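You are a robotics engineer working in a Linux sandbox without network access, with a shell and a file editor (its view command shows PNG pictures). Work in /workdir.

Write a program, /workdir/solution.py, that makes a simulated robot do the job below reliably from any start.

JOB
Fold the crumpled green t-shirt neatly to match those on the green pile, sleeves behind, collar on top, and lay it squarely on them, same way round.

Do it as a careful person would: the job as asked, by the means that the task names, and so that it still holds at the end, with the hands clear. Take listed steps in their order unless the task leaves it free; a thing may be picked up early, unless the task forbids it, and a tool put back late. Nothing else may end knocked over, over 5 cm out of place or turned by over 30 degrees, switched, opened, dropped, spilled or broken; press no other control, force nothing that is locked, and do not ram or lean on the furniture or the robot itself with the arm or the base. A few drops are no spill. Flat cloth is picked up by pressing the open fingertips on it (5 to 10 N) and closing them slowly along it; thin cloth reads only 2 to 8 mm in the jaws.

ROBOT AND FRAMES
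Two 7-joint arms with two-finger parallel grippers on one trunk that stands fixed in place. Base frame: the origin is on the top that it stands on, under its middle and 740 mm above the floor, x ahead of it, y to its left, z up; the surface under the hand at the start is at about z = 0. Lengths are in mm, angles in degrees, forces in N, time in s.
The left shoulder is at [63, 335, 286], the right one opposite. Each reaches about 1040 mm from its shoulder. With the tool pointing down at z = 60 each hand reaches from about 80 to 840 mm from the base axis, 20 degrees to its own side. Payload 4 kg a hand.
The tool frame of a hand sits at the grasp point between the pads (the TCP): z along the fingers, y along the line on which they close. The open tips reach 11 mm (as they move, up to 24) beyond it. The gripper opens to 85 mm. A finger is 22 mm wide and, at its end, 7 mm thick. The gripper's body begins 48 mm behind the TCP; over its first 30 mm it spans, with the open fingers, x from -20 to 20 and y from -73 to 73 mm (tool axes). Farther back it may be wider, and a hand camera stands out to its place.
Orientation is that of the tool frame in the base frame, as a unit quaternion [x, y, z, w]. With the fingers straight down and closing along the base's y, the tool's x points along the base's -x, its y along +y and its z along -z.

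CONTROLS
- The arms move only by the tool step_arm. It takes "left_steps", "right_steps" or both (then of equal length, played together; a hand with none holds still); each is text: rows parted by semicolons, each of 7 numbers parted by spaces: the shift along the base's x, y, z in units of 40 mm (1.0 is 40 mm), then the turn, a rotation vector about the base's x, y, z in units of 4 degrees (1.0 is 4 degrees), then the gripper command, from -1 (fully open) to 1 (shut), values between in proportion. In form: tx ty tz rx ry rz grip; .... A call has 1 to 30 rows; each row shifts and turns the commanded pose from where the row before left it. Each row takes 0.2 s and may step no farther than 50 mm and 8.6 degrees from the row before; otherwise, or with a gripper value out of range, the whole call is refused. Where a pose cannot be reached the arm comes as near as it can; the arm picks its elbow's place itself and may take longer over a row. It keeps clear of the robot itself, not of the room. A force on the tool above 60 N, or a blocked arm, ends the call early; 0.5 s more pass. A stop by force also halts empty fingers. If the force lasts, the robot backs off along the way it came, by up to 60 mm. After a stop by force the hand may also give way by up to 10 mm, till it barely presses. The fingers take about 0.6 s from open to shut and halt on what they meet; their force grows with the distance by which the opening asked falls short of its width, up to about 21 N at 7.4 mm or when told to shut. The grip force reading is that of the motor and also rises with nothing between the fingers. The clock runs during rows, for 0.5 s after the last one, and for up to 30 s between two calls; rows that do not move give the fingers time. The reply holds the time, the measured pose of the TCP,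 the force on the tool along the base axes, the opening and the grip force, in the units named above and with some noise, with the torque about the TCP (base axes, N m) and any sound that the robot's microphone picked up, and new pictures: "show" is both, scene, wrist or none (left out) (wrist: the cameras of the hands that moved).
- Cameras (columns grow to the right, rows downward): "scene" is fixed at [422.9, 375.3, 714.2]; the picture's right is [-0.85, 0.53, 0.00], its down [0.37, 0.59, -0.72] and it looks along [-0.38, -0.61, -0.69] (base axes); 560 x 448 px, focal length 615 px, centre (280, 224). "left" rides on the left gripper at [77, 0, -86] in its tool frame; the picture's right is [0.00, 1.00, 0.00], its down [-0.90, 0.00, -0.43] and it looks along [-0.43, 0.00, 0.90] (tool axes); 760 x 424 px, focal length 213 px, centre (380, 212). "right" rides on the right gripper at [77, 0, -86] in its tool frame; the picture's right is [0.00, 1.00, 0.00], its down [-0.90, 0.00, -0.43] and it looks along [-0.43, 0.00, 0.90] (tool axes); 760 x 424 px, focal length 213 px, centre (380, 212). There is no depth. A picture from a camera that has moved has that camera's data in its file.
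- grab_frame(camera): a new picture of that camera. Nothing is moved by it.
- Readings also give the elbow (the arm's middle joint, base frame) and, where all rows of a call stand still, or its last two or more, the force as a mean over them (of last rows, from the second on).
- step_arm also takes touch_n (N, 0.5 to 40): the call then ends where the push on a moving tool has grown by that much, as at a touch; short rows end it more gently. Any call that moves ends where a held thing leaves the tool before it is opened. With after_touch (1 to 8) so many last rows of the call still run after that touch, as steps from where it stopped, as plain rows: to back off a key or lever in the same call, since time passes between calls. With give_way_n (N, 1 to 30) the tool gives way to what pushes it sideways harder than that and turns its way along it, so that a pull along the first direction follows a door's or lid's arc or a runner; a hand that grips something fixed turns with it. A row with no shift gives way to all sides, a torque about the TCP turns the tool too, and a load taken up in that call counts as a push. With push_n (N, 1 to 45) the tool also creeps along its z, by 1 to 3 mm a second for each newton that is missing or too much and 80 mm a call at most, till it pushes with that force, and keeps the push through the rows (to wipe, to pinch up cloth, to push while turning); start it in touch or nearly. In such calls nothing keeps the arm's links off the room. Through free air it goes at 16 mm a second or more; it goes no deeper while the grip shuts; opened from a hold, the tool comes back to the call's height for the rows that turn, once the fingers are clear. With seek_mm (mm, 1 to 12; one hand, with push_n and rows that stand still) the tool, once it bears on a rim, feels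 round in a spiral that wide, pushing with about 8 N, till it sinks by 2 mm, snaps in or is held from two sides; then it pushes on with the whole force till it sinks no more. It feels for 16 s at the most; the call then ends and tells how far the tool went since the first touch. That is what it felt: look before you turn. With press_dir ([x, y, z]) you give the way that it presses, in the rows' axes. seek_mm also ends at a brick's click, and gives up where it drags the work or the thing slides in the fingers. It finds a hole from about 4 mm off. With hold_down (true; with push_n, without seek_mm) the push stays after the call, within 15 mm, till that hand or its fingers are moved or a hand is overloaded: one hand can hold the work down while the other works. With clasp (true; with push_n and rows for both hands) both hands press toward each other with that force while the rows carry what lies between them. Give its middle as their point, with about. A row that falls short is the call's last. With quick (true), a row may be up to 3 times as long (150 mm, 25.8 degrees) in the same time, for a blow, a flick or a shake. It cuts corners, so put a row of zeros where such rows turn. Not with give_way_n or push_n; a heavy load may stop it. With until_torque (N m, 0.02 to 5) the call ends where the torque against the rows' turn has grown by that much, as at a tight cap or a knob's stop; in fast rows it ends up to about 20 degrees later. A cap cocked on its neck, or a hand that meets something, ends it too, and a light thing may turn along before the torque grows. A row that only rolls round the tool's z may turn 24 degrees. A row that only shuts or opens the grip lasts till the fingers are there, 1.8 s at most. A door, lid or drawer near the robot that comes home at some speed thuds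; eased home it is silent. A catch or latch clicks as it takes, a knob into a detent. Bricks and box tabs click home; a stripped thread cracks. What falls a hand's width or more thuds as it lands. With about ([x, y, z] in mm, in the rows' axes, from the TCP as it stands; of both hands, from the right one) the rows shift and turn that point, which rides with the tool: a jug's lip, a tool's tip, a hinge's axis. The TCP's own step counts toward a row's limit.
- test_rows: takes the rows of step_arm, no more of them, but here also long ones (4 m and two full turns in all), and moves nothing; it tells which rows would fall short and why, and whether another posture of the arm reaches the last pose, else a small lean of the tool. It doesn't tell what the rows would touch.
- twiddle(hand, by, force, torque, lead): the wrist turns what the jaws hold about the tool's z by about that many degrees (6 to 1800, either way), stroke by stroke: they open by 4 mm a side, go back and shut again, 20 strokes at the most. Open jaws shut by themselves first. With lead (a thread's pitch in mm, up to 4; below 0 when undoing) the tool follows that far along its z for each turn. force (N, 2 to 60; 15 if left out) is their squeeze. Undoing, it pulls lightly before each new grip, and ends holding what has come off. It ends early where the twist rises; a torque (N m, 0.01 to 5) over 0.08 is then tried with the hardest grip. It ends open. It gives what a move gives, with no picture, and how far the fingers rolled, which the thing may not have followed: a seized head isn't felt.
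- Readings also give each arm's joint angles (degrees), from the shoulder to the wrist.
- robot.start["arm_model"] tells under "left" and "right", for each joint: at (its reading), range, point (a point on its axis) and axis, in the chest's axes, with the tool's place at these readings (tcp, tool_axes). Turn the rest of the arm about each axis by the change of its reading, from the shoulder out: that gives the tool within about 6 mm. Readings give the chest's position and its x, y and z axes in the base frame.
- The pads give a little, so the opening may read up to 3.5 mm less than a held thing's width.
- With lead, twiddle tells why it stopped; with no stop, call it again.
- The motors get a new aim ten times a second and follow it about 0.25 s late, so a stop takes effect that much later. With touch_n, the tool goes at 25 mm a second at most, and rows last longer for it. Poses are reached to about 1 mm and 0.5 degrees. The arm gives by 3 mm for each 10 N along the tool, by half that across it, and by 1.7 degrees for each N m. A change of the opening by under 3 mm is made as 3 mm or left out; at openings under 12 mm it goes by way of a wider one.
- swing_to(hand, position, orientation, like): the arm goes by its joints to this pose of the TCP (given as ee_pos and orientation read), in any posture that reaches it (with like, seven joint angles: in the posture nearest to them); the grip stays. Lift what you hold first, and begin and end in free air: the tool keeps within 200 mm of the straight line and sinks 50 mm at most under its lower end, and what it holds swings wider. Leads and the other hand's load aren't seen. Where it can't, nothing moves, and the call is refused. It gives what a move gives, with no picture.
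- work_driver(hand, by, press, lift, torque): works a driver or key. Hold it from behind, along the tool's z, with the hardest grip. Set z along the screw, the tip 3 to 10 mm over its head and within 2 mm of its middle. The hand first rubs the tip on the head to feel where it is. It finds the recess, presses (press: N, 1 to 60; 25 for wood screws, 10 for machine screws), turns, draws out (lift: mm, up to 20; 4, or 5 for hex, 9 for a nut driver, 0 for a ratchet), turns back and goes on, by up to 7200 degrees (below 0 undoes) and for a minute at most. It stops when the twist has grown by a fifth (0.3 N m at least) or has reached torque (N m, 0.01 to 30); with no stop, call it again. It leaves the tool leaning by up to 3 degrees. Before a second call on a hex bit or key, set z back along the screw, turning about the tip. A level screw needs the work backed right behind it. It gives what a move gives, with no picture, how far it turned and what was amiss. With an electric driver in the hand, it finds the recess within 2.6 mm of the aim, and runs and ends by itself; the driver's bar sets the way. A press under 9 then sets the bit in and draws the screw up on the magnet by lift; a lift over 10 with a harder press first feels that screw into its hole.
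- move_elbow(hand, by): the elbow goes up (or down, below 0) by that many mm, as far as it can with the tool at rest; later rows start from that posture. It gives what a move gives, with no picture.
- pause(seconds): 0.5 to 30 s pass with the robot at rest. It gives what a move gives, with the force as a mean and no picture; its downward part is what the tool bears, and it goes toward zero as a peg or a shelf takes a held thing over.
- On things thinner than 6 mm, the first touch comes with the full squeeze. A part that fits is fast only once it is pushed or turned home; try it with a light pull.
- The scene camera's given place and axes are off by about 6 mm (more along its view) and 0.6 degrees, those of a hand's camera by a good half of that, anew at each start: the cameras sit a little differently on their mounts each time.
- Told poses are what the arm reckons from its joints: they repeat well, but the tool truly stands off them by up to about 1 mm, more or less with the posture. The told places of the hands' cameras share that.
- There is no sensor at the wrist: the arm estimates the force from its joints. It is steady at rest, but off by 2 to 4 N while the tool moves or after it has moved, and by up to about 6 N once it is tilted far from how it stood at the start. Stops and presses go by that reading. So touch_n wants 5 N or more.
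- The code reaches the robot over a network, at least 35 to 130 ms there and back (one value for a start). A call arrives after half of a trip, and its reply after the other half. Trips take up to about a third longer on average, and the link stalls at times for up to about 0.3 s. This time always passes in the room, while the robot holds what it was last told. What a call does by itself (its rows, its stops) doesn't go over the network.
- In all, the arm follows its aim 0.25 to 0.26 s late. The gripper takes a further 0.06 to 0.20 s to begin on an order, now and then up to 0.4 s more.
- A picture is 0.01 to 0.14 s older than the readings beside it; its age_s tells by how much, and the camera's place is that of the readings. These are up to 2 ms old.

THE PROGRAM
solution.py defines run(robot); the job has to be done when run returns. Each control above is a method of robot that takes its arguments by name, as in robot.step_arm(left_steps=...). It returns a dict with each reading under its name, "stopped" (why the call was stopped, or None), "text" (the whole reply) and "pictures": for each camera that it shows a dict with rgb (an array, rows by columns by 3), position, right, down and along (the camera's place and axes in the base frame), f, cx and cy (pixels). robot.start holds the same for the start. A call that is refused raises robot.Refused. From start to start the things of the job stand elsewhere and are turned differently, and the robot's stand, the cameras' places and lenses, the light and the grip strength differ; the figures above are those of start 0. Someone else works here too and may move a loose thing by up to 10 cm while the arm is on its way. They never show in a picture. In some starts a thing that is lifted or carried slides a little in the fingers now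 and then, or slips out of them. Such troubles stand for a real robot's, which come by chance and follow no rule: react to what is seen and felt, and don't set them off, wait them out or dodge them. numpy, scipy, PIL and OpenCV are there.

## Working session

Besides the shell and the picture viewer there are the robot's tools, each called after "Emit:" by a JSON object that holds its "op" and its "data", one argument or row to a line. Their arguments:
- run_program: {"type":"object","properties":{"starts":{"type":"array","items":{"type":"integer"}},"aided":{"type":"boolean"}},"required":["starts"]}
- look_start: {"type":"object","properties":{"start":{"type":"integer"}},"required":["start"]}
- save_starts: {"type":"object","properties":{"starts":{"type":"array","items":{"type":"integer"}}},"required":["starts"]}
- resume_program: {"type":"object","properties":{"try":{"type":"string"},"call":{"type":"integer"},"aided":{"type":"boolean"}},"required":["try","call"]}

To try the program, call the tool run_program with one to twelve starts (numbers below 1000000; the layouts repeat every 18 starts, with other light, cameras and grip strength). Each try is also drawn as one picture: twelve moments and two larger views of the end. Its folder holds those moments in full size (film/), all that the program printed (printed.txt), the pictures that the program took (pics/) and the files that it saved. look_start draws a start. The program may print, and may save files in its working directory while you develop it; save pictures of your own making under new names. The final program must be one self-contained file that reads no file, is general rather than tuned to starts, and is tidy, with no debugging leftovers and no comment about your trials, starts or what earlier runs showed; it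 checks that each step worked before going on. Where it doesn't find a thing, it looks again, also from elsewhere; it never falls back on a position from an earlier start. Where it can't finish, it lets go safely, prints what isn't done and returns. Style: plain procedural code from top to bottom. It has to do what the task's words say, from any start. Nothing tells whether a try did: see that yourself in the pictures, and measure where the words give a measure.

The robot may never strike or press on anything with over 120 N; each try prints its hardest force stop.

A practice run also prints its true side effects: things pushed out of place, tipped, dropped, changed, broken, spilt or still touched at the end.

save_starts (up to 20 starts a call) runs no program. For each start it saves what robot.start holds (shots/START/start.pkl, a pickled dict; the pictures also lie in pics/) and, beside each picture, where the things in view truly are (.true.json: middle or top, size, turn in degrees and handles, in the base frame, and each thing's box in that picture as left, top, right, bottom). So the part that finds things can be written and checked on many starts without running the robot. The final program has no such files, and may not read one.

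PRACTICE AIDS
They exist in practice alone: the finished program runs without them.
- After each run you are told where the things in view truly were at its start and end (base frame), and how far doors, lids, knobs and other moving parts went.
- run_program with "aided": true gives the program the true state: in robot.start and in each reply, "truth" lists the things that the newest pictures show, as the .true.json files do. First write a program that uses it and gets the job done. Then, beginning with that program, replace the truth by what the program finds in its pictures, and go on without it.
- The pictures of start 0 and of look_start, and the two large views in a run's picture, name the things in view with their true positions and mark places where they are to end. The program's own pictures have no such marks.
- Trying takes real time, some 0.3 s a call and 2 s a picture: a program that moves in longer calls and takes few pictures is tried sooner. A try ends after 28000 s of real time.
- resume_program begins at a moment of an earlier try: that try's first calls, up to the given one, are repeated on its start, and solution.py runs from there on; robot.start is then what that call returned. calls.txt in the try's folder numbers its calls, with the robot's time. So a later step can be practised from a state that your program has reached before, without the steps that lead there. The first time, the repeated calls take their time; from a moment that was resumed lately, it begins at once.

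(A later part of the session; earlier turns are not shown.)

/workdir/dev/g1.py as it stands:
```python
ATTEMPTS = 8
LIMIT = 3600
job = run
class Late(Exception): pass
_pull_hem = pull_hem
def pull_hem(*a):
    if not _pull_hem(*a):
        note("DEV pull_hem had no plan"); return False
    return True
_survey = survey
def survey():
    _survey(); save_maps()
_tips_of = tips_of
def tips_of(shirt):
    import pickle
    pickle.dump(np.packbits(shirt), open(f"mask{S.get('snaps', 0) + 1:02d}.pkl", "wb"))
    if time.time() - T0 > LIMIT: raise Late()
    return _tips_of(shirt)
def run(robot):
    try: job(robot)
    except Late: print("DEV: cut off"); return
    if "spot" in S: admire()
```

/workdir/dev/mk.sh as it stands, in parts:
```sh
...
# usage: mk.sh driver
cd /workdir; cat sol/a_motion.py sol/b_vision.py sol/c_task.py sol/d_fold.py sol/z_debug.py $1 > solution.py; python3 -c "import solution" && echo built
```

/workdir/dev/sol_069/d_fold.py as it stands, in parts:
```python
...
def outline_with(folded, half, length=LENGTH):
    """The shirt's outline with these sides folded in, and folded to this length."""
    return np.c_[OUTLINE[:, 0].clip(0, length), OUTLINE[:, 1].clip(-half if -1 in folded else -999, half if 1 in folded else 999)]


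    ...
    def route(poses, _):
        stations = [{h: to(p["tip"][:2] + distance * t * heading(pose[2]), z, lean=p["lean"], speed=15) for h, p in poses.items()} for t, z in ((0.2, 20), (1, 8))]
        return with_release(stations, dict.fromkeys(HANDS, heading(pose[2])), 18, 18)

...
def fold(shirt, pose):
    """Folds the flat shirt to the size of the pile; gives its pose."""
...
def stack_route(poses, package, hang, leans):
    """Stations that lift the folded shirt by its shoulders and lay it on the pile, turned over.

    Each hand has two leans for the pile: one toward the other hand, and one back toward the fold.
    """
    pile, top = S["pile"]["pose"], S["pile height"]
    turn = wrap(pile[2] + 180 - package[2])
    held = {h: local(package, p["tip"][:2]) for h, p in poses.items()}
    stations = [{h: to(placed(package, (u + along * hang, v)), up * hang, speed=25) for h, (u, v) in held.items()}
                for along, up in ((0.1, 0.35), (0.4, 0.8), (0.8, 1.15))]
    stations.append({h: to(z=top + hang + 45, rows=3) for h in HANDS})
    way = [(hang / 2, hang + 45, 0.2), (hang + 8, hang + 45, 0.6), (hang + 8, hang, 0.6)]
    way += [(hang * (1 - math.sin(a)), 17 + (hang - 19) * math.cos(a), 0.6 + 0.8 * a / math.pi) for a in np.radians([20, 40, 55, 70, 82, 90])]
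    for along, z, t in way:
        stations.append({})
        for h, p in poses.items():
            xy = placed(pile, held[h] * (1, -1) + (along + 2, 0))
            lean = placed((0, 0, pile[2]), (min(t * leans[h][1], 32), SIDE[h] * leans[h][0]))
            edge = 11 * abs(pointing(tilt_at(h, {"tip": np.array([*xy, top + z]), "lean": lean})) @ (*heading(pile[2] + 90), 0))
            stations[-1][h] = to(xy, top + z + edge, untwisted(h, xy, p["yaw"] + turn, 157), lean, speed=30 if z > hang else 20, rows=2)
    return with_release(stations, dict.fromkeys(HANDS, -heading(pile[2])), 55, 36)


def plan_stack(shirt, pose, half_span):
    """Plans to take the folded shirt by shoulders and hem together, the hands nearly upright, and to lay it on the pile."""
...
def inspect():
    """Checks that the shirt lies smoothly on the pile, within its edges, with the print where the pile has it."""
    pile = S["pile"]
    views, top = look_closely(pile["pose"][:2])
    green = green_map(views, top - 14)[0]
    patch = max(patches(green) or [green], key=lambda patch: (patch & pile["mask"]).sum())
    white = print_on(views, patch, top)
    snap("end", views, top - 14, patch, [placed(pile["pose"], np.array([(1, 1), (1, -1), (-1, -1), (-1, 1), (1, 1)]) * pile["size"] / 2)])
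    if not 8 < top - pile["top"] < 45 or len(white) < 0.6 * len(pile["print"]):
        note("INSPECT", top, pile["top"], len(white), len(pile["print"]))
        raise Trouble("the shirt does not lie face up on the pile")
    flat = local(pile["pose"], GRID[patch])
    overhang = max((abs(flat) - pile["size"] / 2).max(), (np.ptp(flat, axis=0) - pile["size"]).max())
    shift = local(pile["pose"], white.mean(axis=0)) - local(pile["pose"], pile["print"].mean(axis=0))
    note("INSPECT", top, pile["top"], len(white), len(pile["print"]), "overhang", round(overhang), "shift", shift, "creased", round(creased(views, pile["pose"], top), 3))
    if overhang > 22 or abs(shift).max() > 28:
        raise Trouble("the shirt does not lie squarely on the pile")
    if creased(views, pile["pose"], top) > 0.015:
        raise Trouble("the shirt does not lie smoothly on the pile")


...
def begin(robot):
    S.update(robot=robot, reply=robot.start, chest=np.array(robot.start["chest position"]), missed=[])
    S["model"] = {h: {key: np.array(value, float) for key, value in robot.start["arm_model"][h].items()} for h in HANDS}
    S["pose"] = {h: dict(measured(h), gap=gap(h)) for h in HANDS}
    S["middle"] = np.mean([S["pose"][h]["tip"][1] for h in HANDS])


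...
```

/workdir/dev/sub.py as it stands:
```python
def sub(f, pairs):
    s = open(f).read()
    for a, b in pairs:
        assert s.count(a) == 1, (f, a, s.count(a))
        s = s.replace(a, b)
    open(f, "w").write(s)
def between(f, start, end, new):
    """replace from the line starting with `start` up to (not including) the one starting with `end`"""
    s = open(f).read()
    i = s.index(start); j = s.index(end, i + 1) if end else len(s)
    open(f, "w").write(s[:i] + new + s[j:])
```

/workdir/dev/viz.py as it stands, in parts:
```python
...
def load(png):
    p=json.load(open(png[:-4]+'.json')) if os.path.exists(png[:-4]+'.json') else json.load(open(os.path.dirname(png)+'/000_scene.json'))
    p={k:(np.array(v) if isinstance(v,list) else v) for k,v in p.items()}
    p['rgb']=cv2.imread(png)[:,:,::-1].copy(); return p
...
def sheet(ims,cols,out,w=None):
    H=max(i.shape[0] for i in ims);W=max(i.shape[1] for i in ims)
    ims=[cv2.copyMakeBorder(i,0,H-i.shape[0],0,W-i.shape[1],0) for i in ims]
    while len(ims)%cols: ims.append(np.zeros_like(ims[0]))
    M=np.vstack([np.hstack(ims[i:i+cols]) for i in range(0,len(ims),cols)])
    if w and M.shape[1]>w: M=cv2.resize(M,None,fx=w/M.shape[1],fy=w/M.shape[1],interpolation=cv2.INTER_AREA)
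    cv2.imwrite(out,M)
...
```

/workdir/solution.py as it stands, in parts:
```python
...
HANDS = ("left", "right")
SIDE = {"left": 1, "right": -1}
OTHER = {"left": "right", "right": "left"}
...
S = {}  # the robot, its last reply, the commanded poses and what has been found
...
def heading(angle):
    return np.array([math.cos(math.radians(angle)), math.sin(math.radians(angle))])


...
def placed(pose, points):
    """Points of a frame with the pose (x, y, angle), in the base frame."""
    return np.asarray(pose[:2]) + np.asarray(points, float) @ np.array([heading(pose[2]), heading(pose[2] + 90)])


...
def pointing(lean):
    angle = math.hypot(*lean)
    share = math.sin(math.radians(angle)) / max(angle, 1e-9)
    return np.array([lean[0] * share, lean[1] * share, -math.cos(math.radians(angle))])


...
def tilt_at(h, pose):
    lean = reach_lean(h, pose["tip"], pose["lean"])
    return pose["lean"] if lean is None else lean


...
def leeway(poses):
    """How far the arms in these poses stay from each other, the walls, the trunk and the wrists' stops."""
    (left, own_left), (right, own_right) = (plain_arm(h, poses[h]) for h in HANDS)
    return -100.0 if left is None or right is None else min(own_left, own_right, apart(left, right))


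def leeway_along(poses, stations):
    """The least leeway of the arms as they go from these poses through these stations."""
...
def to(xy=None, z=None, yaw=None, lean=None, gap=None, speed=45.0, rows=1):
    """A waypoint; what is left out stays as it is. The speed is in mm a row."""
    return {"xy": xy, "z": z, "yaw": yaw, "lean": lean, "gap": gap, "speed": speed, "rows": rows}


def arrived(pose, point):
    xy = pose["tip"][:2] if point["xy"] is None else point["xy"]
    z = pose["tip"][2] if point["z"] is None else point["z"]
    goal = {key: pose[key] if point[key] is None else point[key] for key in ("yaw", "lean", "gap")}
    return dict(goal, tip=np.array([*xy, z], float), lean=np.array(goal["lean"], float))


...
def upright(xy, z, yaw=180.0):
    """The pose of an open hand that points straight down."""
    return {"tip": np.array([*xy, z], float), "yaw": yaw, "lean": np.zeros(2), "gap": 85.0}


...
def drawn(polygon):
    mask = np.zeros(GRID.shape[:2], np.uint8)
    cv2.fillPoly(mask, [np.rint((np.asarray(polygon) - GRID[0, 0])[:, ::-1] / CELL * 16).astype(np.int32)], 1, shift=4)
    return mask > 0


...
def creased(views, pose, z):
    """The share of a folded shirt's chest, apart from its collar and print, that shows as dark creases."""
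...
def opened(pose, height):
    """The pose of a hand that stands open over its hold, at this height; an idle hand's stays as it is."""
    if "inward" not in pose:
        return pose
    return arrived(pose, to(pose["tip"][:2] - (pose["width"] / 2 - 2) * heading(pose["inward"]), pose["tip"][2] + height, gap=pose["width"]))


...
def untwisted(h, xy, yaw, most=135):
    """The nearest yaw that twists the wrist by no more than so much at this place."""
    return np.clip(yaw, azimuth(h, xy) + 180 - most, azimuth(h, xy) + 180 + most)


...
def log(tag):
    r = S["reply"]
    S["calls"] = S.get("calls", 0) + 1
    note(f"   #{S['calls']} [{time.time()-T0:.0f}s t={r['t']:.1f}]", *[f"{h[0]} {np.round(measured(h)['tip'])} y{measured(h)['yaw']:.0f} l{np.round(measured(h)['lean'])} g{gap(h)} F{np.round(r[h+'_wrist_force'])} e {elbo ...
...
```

```bash
cd /workdir; cat sol/b_vision.py
```

```text
# ---------------------------------------------------------------- pictures

CELL = 2.0
XS, YS = np.arange(20, 860, CELL), np.arange(-940, 760, CELL)
GRID = np.dstack(np.meshgrid(XS, YS, indexing="ij"))
GREEN = 0.17  # how much greener than the table the cloth is at its edge (log of the colour ratio)
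OWN_FINGERS = np.array([(60, 424), (160, 300), (230, 285), (282, 238), (314, 238), (314, 345), (446, 345), (446, 238),
                        (478, 238), (530, 285), (600, 300), (700, 424)])


def lookup(chart, points):
    """The values of a map of the table at these points."""
    cells = np.rint((np.asarray(points) - GRID[0, 0]) / CELL).astype(int)
    return chart[cells[..., 0].clip(0, len(XS) - 1), cells[..., 1].clip(0, len(YS) - 1)]


def depth_in(mask):
    """The distance to the edge of a mask: above zero within it, below zero outside."""
    return CELL * (ndi.distance_transform_edt(mask) - ndi.distance_transform_edt(~mask)) + np.where(mask, -0.5, 0.5) * CELL


def sample(picture, points, z, blur=0.6):
    """The log colours that a picture shows at these points of a level plane, and where it shows them at all."""
    rays = np.dstack([points, np.full(points.shape[:2], z)]) - np.asarray(picture["position"])
    along = np.maximum(rays @ np.asarray(picture["along"]), 1e-3)
    u = (picture["cx"] - 0.5 + picture["f"] * (rays @ np.asarray(picture["right"])) / along).astype(np.float32)
    v = (picture["cy"] - 0.5 + picture["f"] * (rays @ np.asarray(picture["down"])) / along).astype(np.float32)
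    colours = np.log(cv2.GaussianBlur(picture["rgb"].astype(np.float32), (0, 0), blur) + 4)
    clear = np.ones(colours.shape[:2], np.uint8)
    cv2.fillPoly(clear, [OWN_FINGERS], 0)
    return cv2.remap(colours, u, v, cv2.INTER_LINEAR), cv2.remap(clear, u, v, cv2.INTER_NEAREST) > 0


def hue(colours):
    """Red and blue against green."""
    return colours[..., ::2] - colours[..., 1:2]


def greenness(h, colours):
    return -(hue(colours) - S["table hue"][h]).max(axis=-1)


def camera_axes(picture):
    return np.array([picture["right"], picture["down"], picture["along"]], float)


def remounted(views, errors):
    """The views with each hand's camera moved by its error: a shift and a turn, in the camera's axes."""
    moved = []
    for h, picture in views:
        axes = camera_axes(picture)
        right, down, along = rotation(-np.radians(errors[h][3:])) @ axes
        moved.append((h, dict(picture, position=picture["position"] + errors[h][:3] @ axes, right=right, down=down, along=along)))
    return moved


def pictures(hands=HANDS):
    return remounted([(h, S["reply"]["pictures"][h]) for h in hands], S["mount errors"])


def landmarks(picture):
    """Small marks on the things below a camera: their places, the rays to them in its axes, and their looks."""
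    colours, shown = sample(picture, GRID, 30, 0.5)
    grey = colours.mean(axis=2)
    grey = np.clip(128 + 100 * (grey - cv2.GaussianBlur(grey, (0, 0), 20)), 0, 255).astype(np.uint8)
    near = np.linalg.norm(GRID - picture["position"][:2], axis=2) < 1.5 * picture["position"][2]
    sift = cv2.SIFT_create(contrastThreshold=0.02)
    keys = sift.detect(grey, (ndi.binary_erosion(shown, iterations=8) & near).astype(np.uint8))
    keys = {key.pt: cv2.KeyPoint(*key.pt, key.size, 0, key.response, key.octave) for key in keys if key.size < 10}
    keys, looks = sift.compute(grey, list(keys.values()))
    places = GRID[0, 0] + CELL * (np.array([key.pt for key in keys]).reshape(-1, 2)[:, ::-1] - 0.25)
    return places, (np.c_[places, np.full(len(places), 30)] - picture["position"]) @ camera_axes(picture).T, looks


def mount_errors(views):
    """How each camera is off its told place: so that the rays from any two views to the same mark meet."""
    marks, pairs = [landmarks(picture) for _, picture in views], []
    for a, b in itertools.combinations([k for k, mark in enumerate(marks) if len(mark[0]) > 1], 2):
        unlike = cdist(marks[a][2], marks[b][2]) + 1000 * (cdist(marks[a][0], marks[b][0]) > 70)
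        match, (best, second) = unlike.argmin(axis=1), np.sort(unlike, axis=1)[:, :2].T
        sure = (unlike.argmin(axis=0)[match] == np.arange(len(match))) & (best < np.minimum(0.7 * second, 250))
        pairs.append((a, b, marks[a][1][sure], marks[b][1][match[sure]]))

    def misfit(x, tolerance):
        cameras = [picture for _, picture in remounted(views, dict(zip(HANDS, x.reshape(2, 6))))]
        parts = [x / np.tile([4, 4, 7, 0.4, 0.4, 0.4], 2)]
        for a, b, rays_a, rays_b in pairs:
            across = np.cross(rays_a @ camera_axes(cameras[a]), rays_b @ camera_axes(cameras[b]))
            miss = across @ (cameras[a]["position"] - cameras[b]["position"]) / np.linalg.norm(across, axis=1)
            parts.append(np.sign(miss) * np.sqrt(np.log1p((miss / tolerance) ** 2)))
        return np.concatenate(parts)

    errors = np.zeros(12)
    for tolerance in (8, 2.5, 1):
        errors = least_squares(misfit, errors, args=(tolerance,)).x
    note("mount errors", sum(len(pair[2]) for pair in pairs), errors)
    return dict(zip(HANDS, errors.reshape(2, 6)))


def table_hue(picture):
    """The commonest hue below a camera; it stands for the table in that camera's colour cast."""
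    colours, seen = sample(picture, GRID, 0, 2.0)
    near = seen & (np.linalg.norm(GRID - picture["position"][:2], axis=2) < 300)
    hues = hue(colours)[near]
    hues = hues[hues.max(axis=1) > -0.22]
    counts, reds, blues = np.histogram2d(*hues.T, bins=100, range=[[-0.5, 0.5]] * 2)
    i, j = np.unravel_index(ndi.gaussian_filter(counts, 1.5).argmax(), counts.shape)
    return np.array([reds[i], blues[j]]) + 0.005


def green_map(views, z):
    """Where all the views that reach show green at that height, and where any view reaches."""
    votes, seen = np.ones(GRID.shape[:2], bool), np.zeros(GRID.shape[:2], bool)
    for h, picture in views:
        colours, shown = sample(picture, GRID, z)
        votes &= ndi.binary_closing(shown & (greenness(h, colours) > GREEN), iterations=6) | ~shown
        seen |= shown
    return votes & seen, seen


def patches(mask, least=4000):
    """The connected parts of a mask with their holes filled, largest first."""
    labels, count = ndi.label(ndi.binary_opening(mask, iterations=2))
    areas = ndi.sum(np.ones(mask.shape), labels, range(1, count + 1)) * CELL ** 2
    return [ndi.binary_fill_holes(labels == k + 1) for k in np.argsort(-areas) if areas[k] > least]


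def print_on(views, mask, z):
    """The points of a patch of cloth that show the white print."""
    inner = ndi.binary_erosion(mask, iterations=3)
    best = np.zeros((0, 2))
    for h, picture in views:
        colours, shown = sample(picture, GRID, z)
        if (inner & shown).any():
            red = colours[..., 0] - np.median(colours[..., 0][inner & shown])
            tint = hue(colours) - S["table hue"][h]
            white = inner & shown & (red > 0.45) & (greenness(h, colours) < GREEN) & (tint[..., 0] > tint[..., 1] + 0.03)
            if white.sum() > len(best):
                best = GRID[white]
    return best


def drawn(polygon):
    mask = np.zeros(GRID.shape[:2], np.uint8)
    cv2.fillPoly(mask, [np.rint((np.asarray(polygon) - GRID[0, 0])[:, ::-1] / CELL * 16).astype(np.int32)], 1, shift=4)
    return mask > 0


def hull(points):
    return drawn(cv2.convexHull(points.astype(np.float32))[:, 0])


def edge_along(mask, start, direction, limit=260):
    """The first point outside a mask on the way from a point within it."""
    way = np.asarray(start) + np.arange(0, limit, 0.5)[:, None] * direction
    return way[np.argmin(lookup(mask, way))]


def box_of(mask):
    """The pose of the rectangle round a patch, along the patch's mirror line, and its two sizes."""
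    points = GRID[mask]
    centre, rough = points.mean(axis=0), cv2.minAreaRect(points.astype(np.float32))[2]
    angles = [rough + quarter + turn for quarter in (0, 90) for turn in np.arange(-8, 8.1, 0.5)]
    angle = max(angles, key=lambda a: lookup(mask, placed((*centre, a), local((*centre, a), points) * (1, -1))).mean())
    flat = local((*centre, angle), points)
    low, high = flat.min(axis=0) - CELL / 2, flat.max(axis=0) + CELL / 2
    return np.array([*placed((*centre, angle), (low + high) / 2), angle]), high - low


# ---------------------------------------------------------------- the table and the pile

def bare_and_taken(views):
    """Where these views show the bare table, and where they show a thing that is not green."""
    bare, taken, cloth = (np.zeros(GRID.shape[:2]) for _ in range(3))
    for h, picture in views:
        colours, shown = sample(picture, GRID, 0, 1.5)
        tint = hue(colours) - S["table hue"][h]
        plain = shown & (abs(tint).max(axis=2) < 0.085) & (tint[..., 0] - tint[..., 1] < 0.065)
        green = shown & (greenness(h, colours) > 0.06) & ndi.binary_dilation(greenness(h, colours) > GREEN, iterations=5)
        weight = 1 / np.linalg.norm(np.dstack([GRID, np.zeros(bare.shape)]) - picture["position"], axis=2) ** 6
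        bare += weight * plain
        cloth += weight * green
        taken += weight * (shown & ~plain & ~green)
    taken = ndi.binary_opening(taken > bare + cloth, iterations=3)
    return (bare > 0) & ~taken, taken


def map_table(views):
    """Maps the walls, the things on the table, and how well each hand reaches down to it and high over it."""
    bare, S["things"] = bare_and_taken(views)
    table = GRID[patches(ndi.binary_closing(bare, iterations=2))[0]]
    rim = np.vstack([table, table * (0, 1) - (100, 0), table * (1, 0) + (0, YS[-1] + 100)])
    S["walls"] = depth_in(hull(rim))
    S["low"], S["high"] = {}, {}
    for h in HANDS:
        own, other, trunk = (np.linalg.norm(GRID - at, axis=2) for at in (SHOULDER[h][:2], SHOULDER[OTHER[h]][:2], (0, 0)))
        S["low"][h] = np.minimum.reduce([own - 165, 710 - own, other - 150, trunk - 125, S["walls"] - 55, GRID[..., 0] - 140])
        S["high"][h] = np.minimum.reduce([own - 150, 800 - own, other - 170, trunk - 140, S["walls"] - 60, GRID[..., 0] - 115])


def map_room(shirt, other_cloth):
    """Maps how far it is from each place to the nearest thing but the shirt."""
    taken = (S["things"] & ~ndi.binary_dilation(shirt, iterations=6)) | (S["walls"] < 0)
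    for patch in other_cloth:
        taken |= hull(GRID[patch])
    for centre in (SHOULDER["left"][:2], SHOULDER["right"][:2], (0, 0)):
        taken |= np.linalg.norm(GRID - centre, axis=2) < 50
    S["room"] = depth_in(~taken)


def shortfall(places, angle, needs):
    """How far short these places fall, at this angle, of the needs: (map, points, value wanted, weight) each."""
    cost = 0
    for chart, points, wanted, weight in needs:
        values = lookup(chart, places[:, None] + placed((0, 0, angle), points))
        cost = cost + weight * (np.maximum(0, wanted - values) ** 2).mean(axis=1)
    return np.sqrt(cost)


def best_spot(angle, needs):
    """The least shortfall at this angle, and the pose that has it."""
    places = GRID[::4, ::4][S["room"][::4, ::4] > 0]
    cost = shortfall(places, angle, needs)
    return cost.min(), np.array([*places[cost.argmin()], angle])


def pile_in(views, z):
    """The pile as these views show it at that height: the squarest green patch that bears the print."""
    green, seen = green_map(views, z)
    found = []
    for patch in patches(green, 15000):
        pose, size = box_of(patch)
        fill = patch.sum() * CELL ** 2 / size.prod()
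        white = print_on(views, patch, z)
        if fill > 0.82 and len(white) > 40 and seen[ndi.binary_dilation(patch, iterations=2)].mean() > 0.995:
            quarters = round(wrap(bearing(white.mean(axis=0) - pose[:2]) - pose[2]) / 90)
            pose[2] = wrap(pose[2] + 90 * quarters)
            found.append((fill, {"pose": pose, "size": size[::-1] if quarters % 2 else size, "mask": patch}))
    return max(found, key=lambda item: item[0])[1] if found else None


def behind_pile(views):
    """The part of the table that the pile, with whatever lies on it, may hide from these views."""
    pile = S["pile"]
    corners = placed(pile["pose"], np.array([(1, 1), (1, -1), (-1, -1), (-1, 1)]) * (pile["size"] / 2 + 25))
    eyes = [np.asarray(picture["position"]) for _, picture in views]
    return hull(np.vstack([corners] + [eye[:2] + (corners - eye[:2]) * eye[2] / (eye[2] - pile["top"] - 55) for eye in eyes]))


def print_height(views, centre):
    """The height at which two views agree best on the cloth round a point."""
    points = centre + np.dstack(np.meshgrid(*[np.arange(-70, 71, 1.5)] * 2, indexing="ij"))
    scores = {}
    for z in range(10, 150):
        (a, seen_a), (b, seen_b) = (sample(picture, points, z) for _, picture in views)
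        both = seen_a & seen_b
        if both.mean() > 0.4:
            scores[z] = np.corrcoef(a[..., 0][both], b[..., 0][both])[0, 1]
    note("print height", max(scores, key=scores.get), max(scores.values()))
    return max(scores, key=scores.get)


def creased(views, pose, z):
    """The share of a folded shirt's chest, apart from its collar and print, that shows as dark creases."""
    u, v = np.meshgrid(np.arange(-100, 101, 1.5), np.arange(-90, 91, 1.5), indexing="ij")
    chest = (abs(u) < 78) & (abs(v) < 68) & (np.hypot(u + 85, v) > 80)
    shares = []
    for h, picture in views:
        colours, shown = sample(picture, placed(pose, np.dstack([u, v])), z, 0.8)
        plain = chest & shown & ~ndi.binary_dilation(greenness(h, colours) < GREEN, iterations=7)
        shares.append((plain & (ndi.grey_closing(colours[..., 1], 9) - colours[..., 1] > 0.2)).sum() / max(plain.sum(), 1))
    return min(shares)


# ---------------------------------------------------------------- the shirt's outline
# In the shirt's own frame u runs from the collar's tips to the hem and v across.

LENGTH, HALF_WIDTH = 385.0, 147.0
SLEEVE_END = np.array([98.0, 225.0])
HALF_OUTLINE = np.array([(18, 0), (14, 28), (0, 50), (26, 90), (48, 125), SLEEVE_END, (165, 190), (162, HALF_WIDTH), (LENGTH, HALF_WIDTH)])
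OUTLINE = np.vstack([HALF_OUTLINE[::-1] * (1, -1), HALF_OUTLINE[1:]])
YOKE = OUTLINE[2:-2]  # from cuff to cuff by way of the collar
SHOULDERS = OUTLINE[3:-3]  # the same without the cuffs
SKIRT = np.array([(235, HALF_WIDTH), (LENGTH, HALF_WIDTH), (LENGTH, -HALF_WIDTH), (235, -HALF_WIDTH)])  # the hem and the sides by it
SKIRTS = [SKIRT * (1, share) for share in (1, 0.93)]  # the sides may be tucked in
YOKE_FOLDED = np.c_[OUTLINE[:, 0].clip(SLEEVE_END[0] - 15), OUTLINE[:, 1]]


def beads(line, step=10.0):
    """Points along a line of the outline, and the directions from them into the cloth."""
    points, inward = [], []
    for a, b in zip(line, line[1:]):
        count = max(1, round(np.linalg.norm(b - a) / step))
        points += [a + (b - a) * (k + 0.5) / count for k in range(count)]
        inward += [heading(bearing(b - a) - 90)] * count
    return np.array(points), np.array(inward)


def closed(polygon):
    return np.vstack([polygon, polygon[:1]])


def settle(mask, line, pose):
    """Moves a pose till the line lies on the edge of the mask; also gives the share of it that does."""
    depth = depth_in(mask)
    points, inward = beads(line)
    middle = points.mean(axis=0)

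    def pose_of(x):
        return np.array([*placed((x[0], x[1], x[2] / 3), -middle), x[2] / 3])

    def depth_at(x, shift):
        cells = (placed(pose_of(x), points + shift * inward) - GRID[0, 0]) / CELL
        return ndi.map_coordinates(depth, cells.T, order=1, mode="nearest")

    def misfit(x):
        return np.log1p((depth_at(x, 0) / 4) ** 2).mean()

    start = np.array([*placed(pose, middle), pose[2] * 3])
    best = minimize(misfit, start, method="Nelder-Mead", options={"initial_simplex": start + 10 * np.eye(4, 3), "xatol": 0.2}).x
    return pose_of(best), np.mean((depth_at(best, 12) > 0) & (depth_at(best, -12) < 0))


def find_line(mask, line):
    """The pose in which a line of the outline fits the edge of the mask best, and how well."""
    signs = cv2.GaussianBlur(mask[::2, ::2].astype(np.float32), (0, 0), 1.5)
    points, inward = beads(line)
    middle = points.mean(axis=0)
    tries = []
    for angle in range(0, 360, 6):
        kernel = np.zeros((151, 151), np.float32)
        for shift in (12, -12):
            cells = np.rint(placed((0, 0, angle), points - middle + shift * inward) / (2 * CELL)).astype(int) + 75
            np.add.at(kernel, tuple(cells.T), shift)
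        score = cv2.filter2D(signs, -1, kernel, borderType=cv2.BORDER_CONSTANT)
        i, j = np.unravel_index(score.argmax(), score.shape)
        tries.append((score[i, j], (*placed((*GRID[2 * i, 2 * j], angle), -middle), angle)))
    return max((settle(mask, line, pose) for _, pose in sorted(tries, reverse=True)[:5]), key=lambda fit: fit[1])


def find_shirt(mask):
    """The shirt's pose, if most of its body shows; else None."""
    fits = [(outline, find_line(mask, closed(outline))[0]) for outline in (OUTLINE, YOKE_FOLDED)]
    note("   find_shirt", [(round(overlap(mask, placed(p, o)), 2), p) for o, p in fits])
    share, pose = max(((overlap(mask, placed(pose, outline)), pose) for outline, pose in fits), key=lambda item: item[0])
    return pose if share > 0.77 else None


def overlap(mask, polygon):
    shape = drawn(polygon)
    return (mask & shape).sum() / (mask | shape).sum()


def lies_flat(shirt, pose):
    """Whether the shirt has its full outline and length, with its shoulders and collar turned out."""
    flat = local(pose, GRID[shirt])
    length = min(np.ptp(flat[abs(flat[:, 1] - v) < 20, 0]) for v in (-50, 50))
    note("   flat", round(overlap(shirt, placed(pose, OUTLINE)), 3), round(settle(shirt, SHOULDERS, pose)[1], 2), round(length))
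    return overlap(shirt, placed(pose, OUTLINE)) > 0.915 and settle(shirt, SHOULDERS, pose)[1] > 0.8 and length > LENGTH - 13


def tip_toward(points, reach):
    """The point of the cloth that reaches farthest by this measure, and the bearing from there into the cloth."""
    tip = points[reach > reach.max() - 3]
    tip = tip[np.linalg.norm(tip - points[reach.argmax()], axis=1) < 15].mean(axis=0)
    inward = bearing(points[np.linalg.norm(points - tip, axis=1) < 40].mean(axis=0) - tip)
    return tip - 2 * heading(inward), inward


def tips_of(shirt):
    """The tips of the cloth: each with the bearing into the cloth, and with how much blunter it is than a square corner."""
    points, rim = GRID[shirt], GRID[shirt & ~ndi.binary_erosion(shirt)]
    near = cdist(rim, points) < 45
    share = near.sum(axis=1) * CELL ** 2 / (math.pi * 45 ** 2)
    tips = []
    while share.min() < 0.45:
        k = share.argmin()
        inward = bearing(points[near[k]].mean(axis=0) - rim[k])
        tips.append((rim[k] - heading(inward), inward, max(0, share[k] - 0.28)))
        share[np.linalg.norm(rim - rim[k], axis=1) < 60] = 1
    return tips


def corner(shirt, pose, near, outward):
    """The tip of the cloth near a point of the shirt's frame that lies farthest out in a direction of that frame."""
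    points = GRID[shirt]
    flat = local(pose, points)
    return tip_toward(points, flat @ unit(outward) - 3 * np.maximum(0, np.linalg.norm(flat - near, axis=1) - 80))
```

```bash
cd /workdir; for r in runs/06[0-9]*; do [ -f $r/log.txt ] && grep -q "INSPECT" $r/log.txt && echo $r $(grep "^felt" $r/log.txt | tail -1 | cut -c1-10) $(grep INSPECT $r/log.txt | tr '\n' ' '); done; grep -l "take_off\|does not lie" runs/*/log.txt | tail -20
```

```text
runs/060_start21 felt 60.23 INSPECT 83 57 0 564
runs/060_start25 felt 58.91 INSPECT 97 63 490 539 overhang 4 shift [-6.1 -7.1]
runs/061_start12 felt 59.97 INSPECT 84 57 476 536 overhang 3 shift [-14.7 -3.4]
runs/063_start23 felt 59.61 INSPECT 85 61 585 546 overhang 18 shift [ -1.7 -18.8]
runs/063_start36 felt 59.66 INSPECT 82 58 503 535 overhang 5 shift [-4.2 -6.1]
runs/064_start44 felt 58.41 INSPECT 90 60 502 545 overhang 9 shift [-13.4 1.7]
runs/064_start45 felt 59.68 INSPECT 92 66 507 546 overhang 3 shift [1.8 0.8]
runs/064_start46 felt 59.91 INSPECT 83 58 516 498 overhang 10 shift [ 5.4 -3.7]
runs/064_start47 felt 60.44 INSPECT 92 63 541 550 overhang 5 shift [ 0.4 -6.3]
runs/064_start48 felt 59.85 INSPECT 89 63 566 538 overhang 10 shift [3.9 5.7]
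runs/064_start49 felt 59.03 INSPECT 79 56 533 478 overhang 6 shift [2.2 3.2]
runs/064_start50 felt 59.34 INSPECT 89 62 567 525 overhang 5 shift [ 8.5 -6.2]
runs/064_start51 felt 58.61 INSPECT 94 57 346 502 overhang 17 shift [13.8 -6.1]
runs/064_start53 felt 57.73 INSPECT 87 62 371 503 overhang 18 shift [ 0.9 -17.4]
runs/066_start110 felt 60.39 INSPECT 76 52 10 536
runs/066_start111 felt 60.54 INSPECT 77 54 548 531 overhang 13 shift [ 3. -9.] creased 0.0
runs/066_start112 felt 59.69 INSPECT 92 56 493 531 overhang 9 shift [-15. -19.2] creased 0.0
runs/066_start113 felt 60.11 INSPECT 83 58 534 546 overhang 14 shift [-8.8 3.2] creased 0.0
runs/066_start114 felt 58.44 INSPECT 92 66 464 484 overhang 7 shift [-6.8 -4.1] creased 0.0
runs/066_start115 felt 59.04 INSPECT 83 48 528 531 overhang 1 shift [-1.8 -8.8] creased 0.0
runs/066_start120 felt 58.92 INSPECT 84 56 504 534 overhang 9 shift [ -5.4 -12.1] creased 0.0
runs/066_start123 felt 59.94 INSPECT 93 62 533 546 overhang 11 shift [-20.3 -10.6] creased 0.0
runs/066_start124 felt 57.16 INSPECT 88 53 493 541 overhang 9 shift [-17.9 -0.9] creased 0.0
runs/066_start125 felt 59.71 INSPECT 86 59 498 485 overhang 11 shift [-2.5 3.3] creased 0.0
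runs/069_start200 felt 59.86 INSPECT 84 57 495 500 overhang 9 shift [17.1 2. ] creased 0.007
runs/069_start201 felt 59.48 INSPECT 82 57 627 585 overhang 5 shift [ 7. -6.8] creased 0.0
runs/069_start202 felt 59.93 INSPECT 95 58 563 564 overhang 9 shift [ -5.2 -15.5] creased 0.0
runs/069_start203 felt 59.13 INSPECT 83 59 535 500 overhang 5 shift [ 0.2 -0.5] creased 0.0
runs/069_start204 felt 58.24 INSPECT 87 58 510 522 overhang 6 shift [-8.6 -7.1] creased 0.0
runs/069_start205 felt 59.91 INSPECT 98 57 441 527 overhang 4 shift [-3.5 -8.6] creased 0.0
runs/069_start206 felt 56.76 INSPECT 84 55 528 541 overhang 15 shift [-14.7 -16.2] creased 0.0
runs/069_start207 felt 59.30 INSPECT 79 58 512 515 overhang 6 shift [ 4.4 -0.6] creased 0.0
runs/069_start208 felt 59.94 INSPECT 86 58 586 591 overhang 1 shift [ 2.8 -5.7] creased 0.0
runs/069_start209 felt 59.18 INSPECT 87 58 509 526 overhang 8 shift [ 2.9 -1.6] creased 0.0
runs/069_start210 felt 60.30 INSPECT 86 57 514 576 overhang 8 shift [ -6.5 -14.1] creased 0.0
runs/069_start211 felt 60.01 INSPECT 83 55 521 514 overhang 4 shift [11.2 -7.6] creased 0.0
runs/042_start4/log.txt
runs/048_start4/log.txt
runs/054_start12/log.txt
runs/060_start21/log.txt
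runs/066_start110/log.txt
runs/071_start206/log.txt
runs/072_start206/log.txt
```

```bash
cd /workdir; python3 - <<'EOF'
import sys; sys.path.insert(0,'dev')
from sub import *
sub('sol/d_fold.py',[
('''    Each hand has two leans for the pile: one toward the other hand, and one back toward the fold.
    """''','''    Each hand has two leans for the pile: one toward the other hand, and one back toward the fold. An arm at full
    stretch leans so far that it wrings its corner up and inward, so that hand goes lower and the other farther out.
    """'''),
('''    stations = [{h: to(placed(package, (u + along * hang, v)), up * hang, speed=25)''','''    across = heading(pile[2] + 90)
    stretch = {h: max(0, abs(tilt_at(h, upright(placed(pile, held[h] * (1, -1)), top)) @ across) - 25) / 18 for h in HANDS}
    stations = [{h: to(placed(package, (u + along * hang, v)), up * hang, speed=25)'''),
('''            xy = placed(pile, held[h] * (1, -1) + (along + 2, 0))
            lean = placed((0, 0, pile[2]), (min(t * leans[h][1], 32), SIDE[h] * leans[h][0]))
            edge = 11 * abs(pointing(tilt_at(h, {"tip": np.array([*xy, top + z]), "lean": lean})) @ (*heading(pile[2] + 90), 0))
            stations[-1][h] = to(xy, top + z + edge, untwisted(h, xy, p["yaw"] + turn, 157), lean, speed=30 if z > hang else 20, rows=2)
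''','''            xy = placed(pile, held[h] * (1, -1) + (along + 6 * max(stretch.values()), -8 * SIDE[h] * stretch[OTHER[h]]))
            lean = placed((0, 0, pile[2]), (min(t * leans[h][1], 32 - 15 * stretch[h]), SIDE[h] * leans[h][0]))
            edge = 11 * abs(pointing(tilt_at(h, dict(upright(xy, top + z), lean=lean)))[:2] @ across)
            height = top + z + edge - 14 * stretch[h] * (z - 17) / hang
            stations[-1][h] = to(xy, height, untwisted(h, xy, p["yaw"] + turn, 157), lean, speed=30 if z > hang else 20, rows=2)
'''),
('''    if not 8 < top - pile["top"] < 45 or len''','''    rise = top - S["pile height"]
    if rise < 8 or len'''),
('''    if creased(views, pile["pose"], top) > 0.015:''','''    if rise > 34 or creased(views, pile["pose"], top) > 0.012:'''),
])
EOF
grep -n -B8 -A12 "MISSED" runs/069_start202/log.txt | cut -c1-270 | head -50
cat > dev/t28.py <<'EOF'
import sys,pickle,os,glob,re
os.chdir('/tmp')
exec(open('/workdir/solution.py').read())
class R: pass
robot=R(); robot.start=pickle.load(open('/workdir/shots/0/start.pkl','rb'))
def choose(choices, route, variants):
    best=[]
    for held in choices:
        if leeway({h:opened(p,60) for h,p in held.items()})>5:
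            for k,v in enumerate(variants):
                st=route(held,v); room=leeway_along(held,st)
                aw=np.mean([0.2*np.linalg.norm(p["lean"])+p["cost"] for p in held.values()])
                if room>10: best.append((8*k+aw-min(room,45),k,room,st,held))
                if room>45: break
    if not best: print("none"); return
    c,k,room,st,held=min(best,key=lambda b:b[0])
    print(len(best),k,round(room),[ (np.round(st[-5][h]["xy"]),round(st[-5][h]["z"]),round(st[6][h]["z"]),np.round(tilt_at(h,arrived(held[h],st[-5][h])))) for h in HANDS])
for r in sorted(glob.glob('/workdir/runs/069*')):
    begin(robot); S.update(pickle.load(open(r+'/maps.pkl','rb'))); S["pile height"]=60.
    pose=np.array([float(x) for x in re.findall(r'CHECK the folded shirt \[(.*?)\]',open(r+'/log.txt').read())[-1].split()])
    shirt=drawn(placed(pose,outline_with((1,-1),85,204)))
    print(r[-3:],np.round(S["pile"]["pose"]),end=' '); plan_stack(shirt,pose,68)
EOF
dev/mk.sh dev/g1.py; python3 dev/t28.py
```

```text
142-SPREAD ['hem'] [ 206.1 -199.6   -1.7] skirt 1.0 [ 211.5 -195.7   -1.7] yoke 0.99 [ 206.1 -199.6   -1.7] area 118048 [2.0, 1.5]
143-   flat? 0.9618646875621231 [-0.7 -3.2] 216.985900917682 [ 209.7 -198.7   -1.3] [ 212. -204.    0.]
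144-   flat 0.962 1.0 381
145-   chosen 28 -27 30 [(179, array([-0.1, -2.5])), (-1, array([-0.1, -2.5]))]
146-   #89 [1299s t=299.0] l [571. -64. 101.] y-2 l[-0. -3.] g27.6 F[ 1. -2.  0.] e 93 j 22 59 -38 54 32 74 129 | r [335.  10. 101.] y179 l[-0. -3.] g27.6 F[-1.  0. -0.] e 90 j 32 35 -31 100 24 54 -75 |
147-   #90 [1300s t=300.1] l [571. -64.  32.] y-2 l[-0. -3.] g27.6 F[-2.  0.  0.] e 98 j 22 63 -37 58 33 66 127 | r [335.  10.  33.] y179 l[-0. -3.] g27.6 F[ 0.  2. -0.] e 93 j 34 42 -28 104 29 44 -79 |
148-   #91 [1305s t=302.0] l [571. -65.   5.] y-2 l[ 0. -2.] g28.0 F[-3.  2.  9.] e 99 j 23 65 -36 59 34 64 126 | r [335.  10.   1.] y179 l[-0. -3.] g28.0 F[-0.  0.  1.] e 90 j 36 45 -25 105 31 39 -81 |
149-   #92 [1325s t=304.8] l [570. -76.  16.] y-2 l[-0. -2.] g0.0 F[-0.  0. -0.] e 95 j 24 65 -36 56 34 66 126 | r [334.  -3.  17.] y179 l[ 0. -3.] g2.4 F[ 0.  0. -0.] e 90 j 34 43 -26 106 30 40 -79 |
150:MISSED NIP ['left'] [0.0]
151-   #93 [1334s t=306.1] l [570. -76.   8.] y-2 l[-0. -2.] g27.6 F[ 1. -0. -1.] e 96 j 24 66 -36 57 34 65 126 | r [334.  -2.  17.] y179 l[ 0. -3.] g2.4 F[ 0.  0. -0.] e 89 j 34 43 -26 106 30 40 -80 |
152-   #94 [1344s t=307.4] l [570. -65.  33.] y-2 l[-0. -2.] g34.9 F[ 1. -0.  1.] e 97 j 22 63 -36 58 33 66 127 | r [334.  -3.  17.] y179 l[ 0. -3.] g2.4 F[ 0.  0. -0.] e 89 j 34 43 -26 106 30 40 -80 |
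153-   #95 [1358s t=309.4] l [571. -66.   9.] y-1 l[ 0. -2.] g35.1 F[-1.  1. 13.] e 97 j 23 65 -35 58 34 64 126 | r [334.  -2.  17.] y179 l[ 0. -3.] g2.4 F[ 0.  0. -0.] e 89 j 34 43 -26 106 30 40 -80 |
154-   #96 [1380s t=312.1] l [569. -79.  14.] y-1 l[-0. -3.] g0.0 F[ 1. -1. -2.] e 94 j 24 66 -36 56 33 66 126 | r [334.  -2.  17.] y179 l[ 0. -3.] g2.4 F[ 0.  0. -0.] e 89 j 34 43 -26 106 30 40 -80 |
155:MISSED NIP ['left'] [0.0]
156-   #97 [1389s t=313.3] l [570. -80.   6.] y-1 l[-0. -3.] g35.1 F[1. 1. 2.] e 94 j 24 66 -36 56 34 65 126 | r [334.  -2.  17.] y179 l[ 0. -3.] g2.4 F[ 0.  0. -0.] e 89 j 34 43 -26 106 30 40 -80 |
157-   #98 [1397s t=314.7] l [570. -65.  33.] y-1 l[-0. -3.] g42.0 F[-1. -1.  1.] e 97 j 22 63 -36 58 33 66 127 | r [334.  -3.  17.] y179 l[ 0. -3.] g2.4 F[ 0.  0. -0.] e 89 j 34 43 -26 106 30 40 -80 |
158-   #99 [1414s t=317.0] l [570. -66.  10.] y-1 l[ 0. -2.] g42.0 F[1. 1. 1.] e 96 j 23 65 -35 58 34 64 126 | r [334.  -2.  17.] y179 l[ 0. -3.] g2.4 F[ 0.  0. -0.] e 89 j 34 43 -26 106 30 40 -80 |
159-   #100 [1434s t=319.7] l [570. -85.  26.] y-1 l[-0. -3.] g0.0 F[ 0. -0. -1.] e 91 j 25 65 -36 54 33 67 127 | r [334.  -2.  17.] y179 l[ 0. -3.] g2.4 F[ 0.  0. -0.] e 89 j 34 43 -26 106 30 40 -79 |
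160:MISSED NIP ['left'] [0.0]
161-   #101 [1443s t=320.9] l [570. -84.  18.] y-2 l[-0. -3.] g41.6 F[1. 0. 1.] e 93 j 25 66 -36 55 33 67 127 | r [334.  -2.  17.] y179 l[ 0. -3.] g2.4 F[ 0.  0. -0.] e 89 j 34 43 -26 106 30 40 -79 |
162-TROUBLE the fingers did not catch the cloth
163-   #102 [1472s t=328.2] l [569. -84. 179.] y-2 l[-0. -3.] g41.6 F[-0. -0. -0.] e 73 j 27 57 -38 41 29 87 131 | r [334.  -2. 182.] y179 l[ 0. -3.] g29.5 F[-0.  0. -2.] e 82 j 28 28 -35 96 19 65 -70 |
164-REFUSED it found no way there; nothing moved
165-   #103 [1474s t=331.0] l [569. -84. 179.] y-2 l[-0. -3.] g41.6 F[-0. -1.  0.] e 73 j 27 57 -38 41 29 87 131 | r [333.  -2. 182.] y179 l[ 0. -3.] g29.5 F[-0.  1. -0.] e -10 j 56 23 7 97 -1 62 -51 |
166-   #104 [1479s t=337.3] l [407. -52. 401.] y180 l[ 1. -0.] g85.3 F[ 1. -1.  0.] e 14 j 45 30 -6 45 4 105 -49 | r [ 408. -355.  400.] y180 l[ 0. -0.] g85.3 F[-1. -0. -1.] e -14 j 24 4 32 81 -2 95 7 |
167-   look
168-   #105 [1481s t=340.0] l [407. -52. 401.] y180 l[ 1. -0.] g85.3 F[ 1. -1. -0.] e 14 j 45 30 -6 45 4 105 -49 | r [ 408. -355.  400.] y180 l[ 0. -0.] g85.3 F[ 0.  1. -1.] e 4 j -6 5 -2 80 0 95 4 |
169-   #106 [1484s t=341.6] l [407. -52. 401.] y180 l[ 1. -0.] g85.3 F[ 1. -1.  0.] e 14 j 45 30 -6 45 4 105 -49 | r [ 407. -355.  400.] y180 l[-0. -0.] g85.3 F[-1. -0.  1.] e 4 j -6 5 -2 80 0 95 4 |
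170-   look
171-SPREAD [] [ 207.7 -197.9   -1.5] skirt 1.0 [ 211.9 -195.6   -1.8] yoke 1.0 [ 207.7 -197.9   -1.5] area 118524 []
172-   flat? 0.9619372577599629 [-0.3 -3.5] 218.92871335714688 [ 210.3 -198.1   -1.5] [ 212. -204.    0.]
built
200 [ 333. -382.  180.] 256 1 26 [(array([ 369., -314.]), 81, 202, array([-28., -22.])), (array([ 368., -450.]), 77, 198, array([-28.,   0.]))]
201 [ 282. -332.  180.] 193 0 13 [(array([ 318., -264.]), 79, 200, array([-28., -10.])), (array([ 317., -400.]), 79, 200, array([-28.,  10.]))]
202 [ 283. -633. -180.] 84 1 26 [(array([ 311., -564.]), 85, 194, array([-11., -51.])), (array([ 313., -707.]), 77, 197, array([-28.,  -0.]))]
203 [ 330. -383. -180.] 256 1 26 [(array([ 365., -315.]), 81, 202, array([-28., -22.])), (array([ 365., -451.]), 77, 198, array([-28.,  -0.]))]
204 [ 332. -481. -180.] 96 0 15 [(array([ 369., -413.]), 83, 204, array([-19., -32.])), (array([ 370., -549.]), 79, 202, array([-28.,  10.]))]
205 [ 282. -632. -180.] 60 1 26 [(array([ 312., -564.]), 85, 195, array([-11., -51.])), (array([ 312., -707.]), 77, 198, array([-28.,  -0.]))]
206 [ 282. -632.  180.] 60 1 26 [(array([ 312., -564.]), 85, 195, array([-11., -51.])), (array([ 311., -707.]), 77, 198, array([-28.,   0.]))]
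207 [ 284. -332. -180.] 99 0 11 [(array([ 320., -263.]), 79, 201, array([-28., -10.])), (array([ 321., -399.]), 79, 201, array([-28.,  10.]))]
208 [ 282. -333.  179.] none
209 [ 332. -384. -180.] 368 1 26 [(array([ 370., -316.]), 81, 204, array([-28., -22.])), (array([ 370., -452.]), 77, 200, array([-28.,  -0.]))]
210 [ 282. -283.  180.] 193 0 12 [(array([ 320., -215.]), 79, 202, array([-28., -10.])), (array([ 319., -351.]), 79, 202, array([-28.,  10.]))]
211 [ 330. -434. -180.] 72 0 15 [(array([ 368., -366.]), 81, 202, array([-22., -25.])), (array([ 368., -502.]), 79, 202, array([-28.,  10.]))]
```

```bash
cd /workdir; sed -n '172,260p' runs/069_start202/log.txt | grep -A6 "flat 0" | tail -8 | cut -c1-250; ls runs/069_start202/film; python3 - <<'EOF'
import sys; sys.path.insert(0,'/workdir/dev')
from viz import *
import pickle,json
r='runs/069_start202/'
m=pickle.load(open(r+'maps.pkl','rb'))
XS, YS = np.arange(20, 860, 2), np.arange(-940, 760, 2)
print([ (y,round(m['room'][(570-20)//2,(y+940)//2])) for y in range(-90,20,10)])
print(open(r+'calls.txt').read().split('\n')[88:96])
ims=[cv2.imread(r+f'snap{k:02d}.png') for k in (11,12)]
sheet(ims,2,'v/a.png')
for f in glob.glob('shots/4/pics/*.true.json')[:1]:
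    print([o for o in json.load(open(f)) if 'basket' in o['name']] if isinstance(json.load(open(f)),list) else list(json.load(open(f))))
EOF
```

```text
--
   flat 0.957 1.0 382
   chosen 28 -30 36 [(181, array([15. , -2.3])), (1, array([ 0. , -2.5]))]
   #123 [1686s t=405.8] l [571. -65. 100.] y0 l[-0. -3.] g28.4 F[-0. -1.  0.] e 101 j 21 60 -42 54 35 75 126 | r [332.   3.  99.] y180 l[15. -3.] g28.0 F[-1. -0.  2.] e 84 j 40 31 -30 112 43 46 -98 |
   #124 [1687s t=406.8] l [572. -65.  33.] y0 l[-0. -3.] g28.4 F[ 1. -1.  0.] e 107 j 21 64 -41 58 37 67 124 | r [332.   3.  32.] y180 l[15. -3.] g28.0 F[0. 1. 2.] e 82 j 44 38 -24 115 53 38 -109 |
   #125 [1692s t=408.7] l [572. -66.   8.] y0 l[ 0. -3.] g28.8 F[-2. -1. 11.] e 107 j 21 66 -40 59 38 65 123 | r [332.   3.   3.] y180 l[15. -3.] g28.0 F[0. 1. 3.] e 75 j 47 42 -21 116 58 34 -114 |
   #126 [1706s t=411.4] l [572. -77.  16.] y0 l[-0. -3.] g2.0 F[ 0. -0. -1.] e 104 j 22 66 -40 56 37 66 124 | r [332.  -9.  19.] y181 l[15. -2.] g2.0 F[-1.  2. -0.] e 75 j 46 39 -22 118 57 34 -112 |
   #127 [1735s t=416.1] l [ 570. -167.   15.] y-4 l[19. 14.] g1.5 F[-0. -1. -1.] e 49 j 49 75 -26 33 49 80 116 | r [ 327. -232.   14.] y177 l[ 2. 27.] g2.0 F[1. 1. 1.] e 63 j -24 38 -17 141 110 -17 -104 |
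00_0s.png
01_27s.png
02_53s.png
03_85s.png
04_109s.png
05_144s.png
06_187s.png
07_242s.png
08_300s.png
09_406s.png
10_508s.png
11_575s.png
[(-90, 61), (-80, 51), (-70, 41), (-60, 32), (-50, 22), (-40, 12), (-30, 3), (-20, -7), (-10, -17), (0, -27), (10, -37)]
['89 248.1 s step_arm', '90 248.3 s test_rows', '91 255.2 s step_arm', '92 256.8 s step_arm', '93 259.0 s step_arm', '94 263.9 s step_arm', '95 266.1 s test_rows', '96 269.2 s step_arm']
['time_s', 'things']
```

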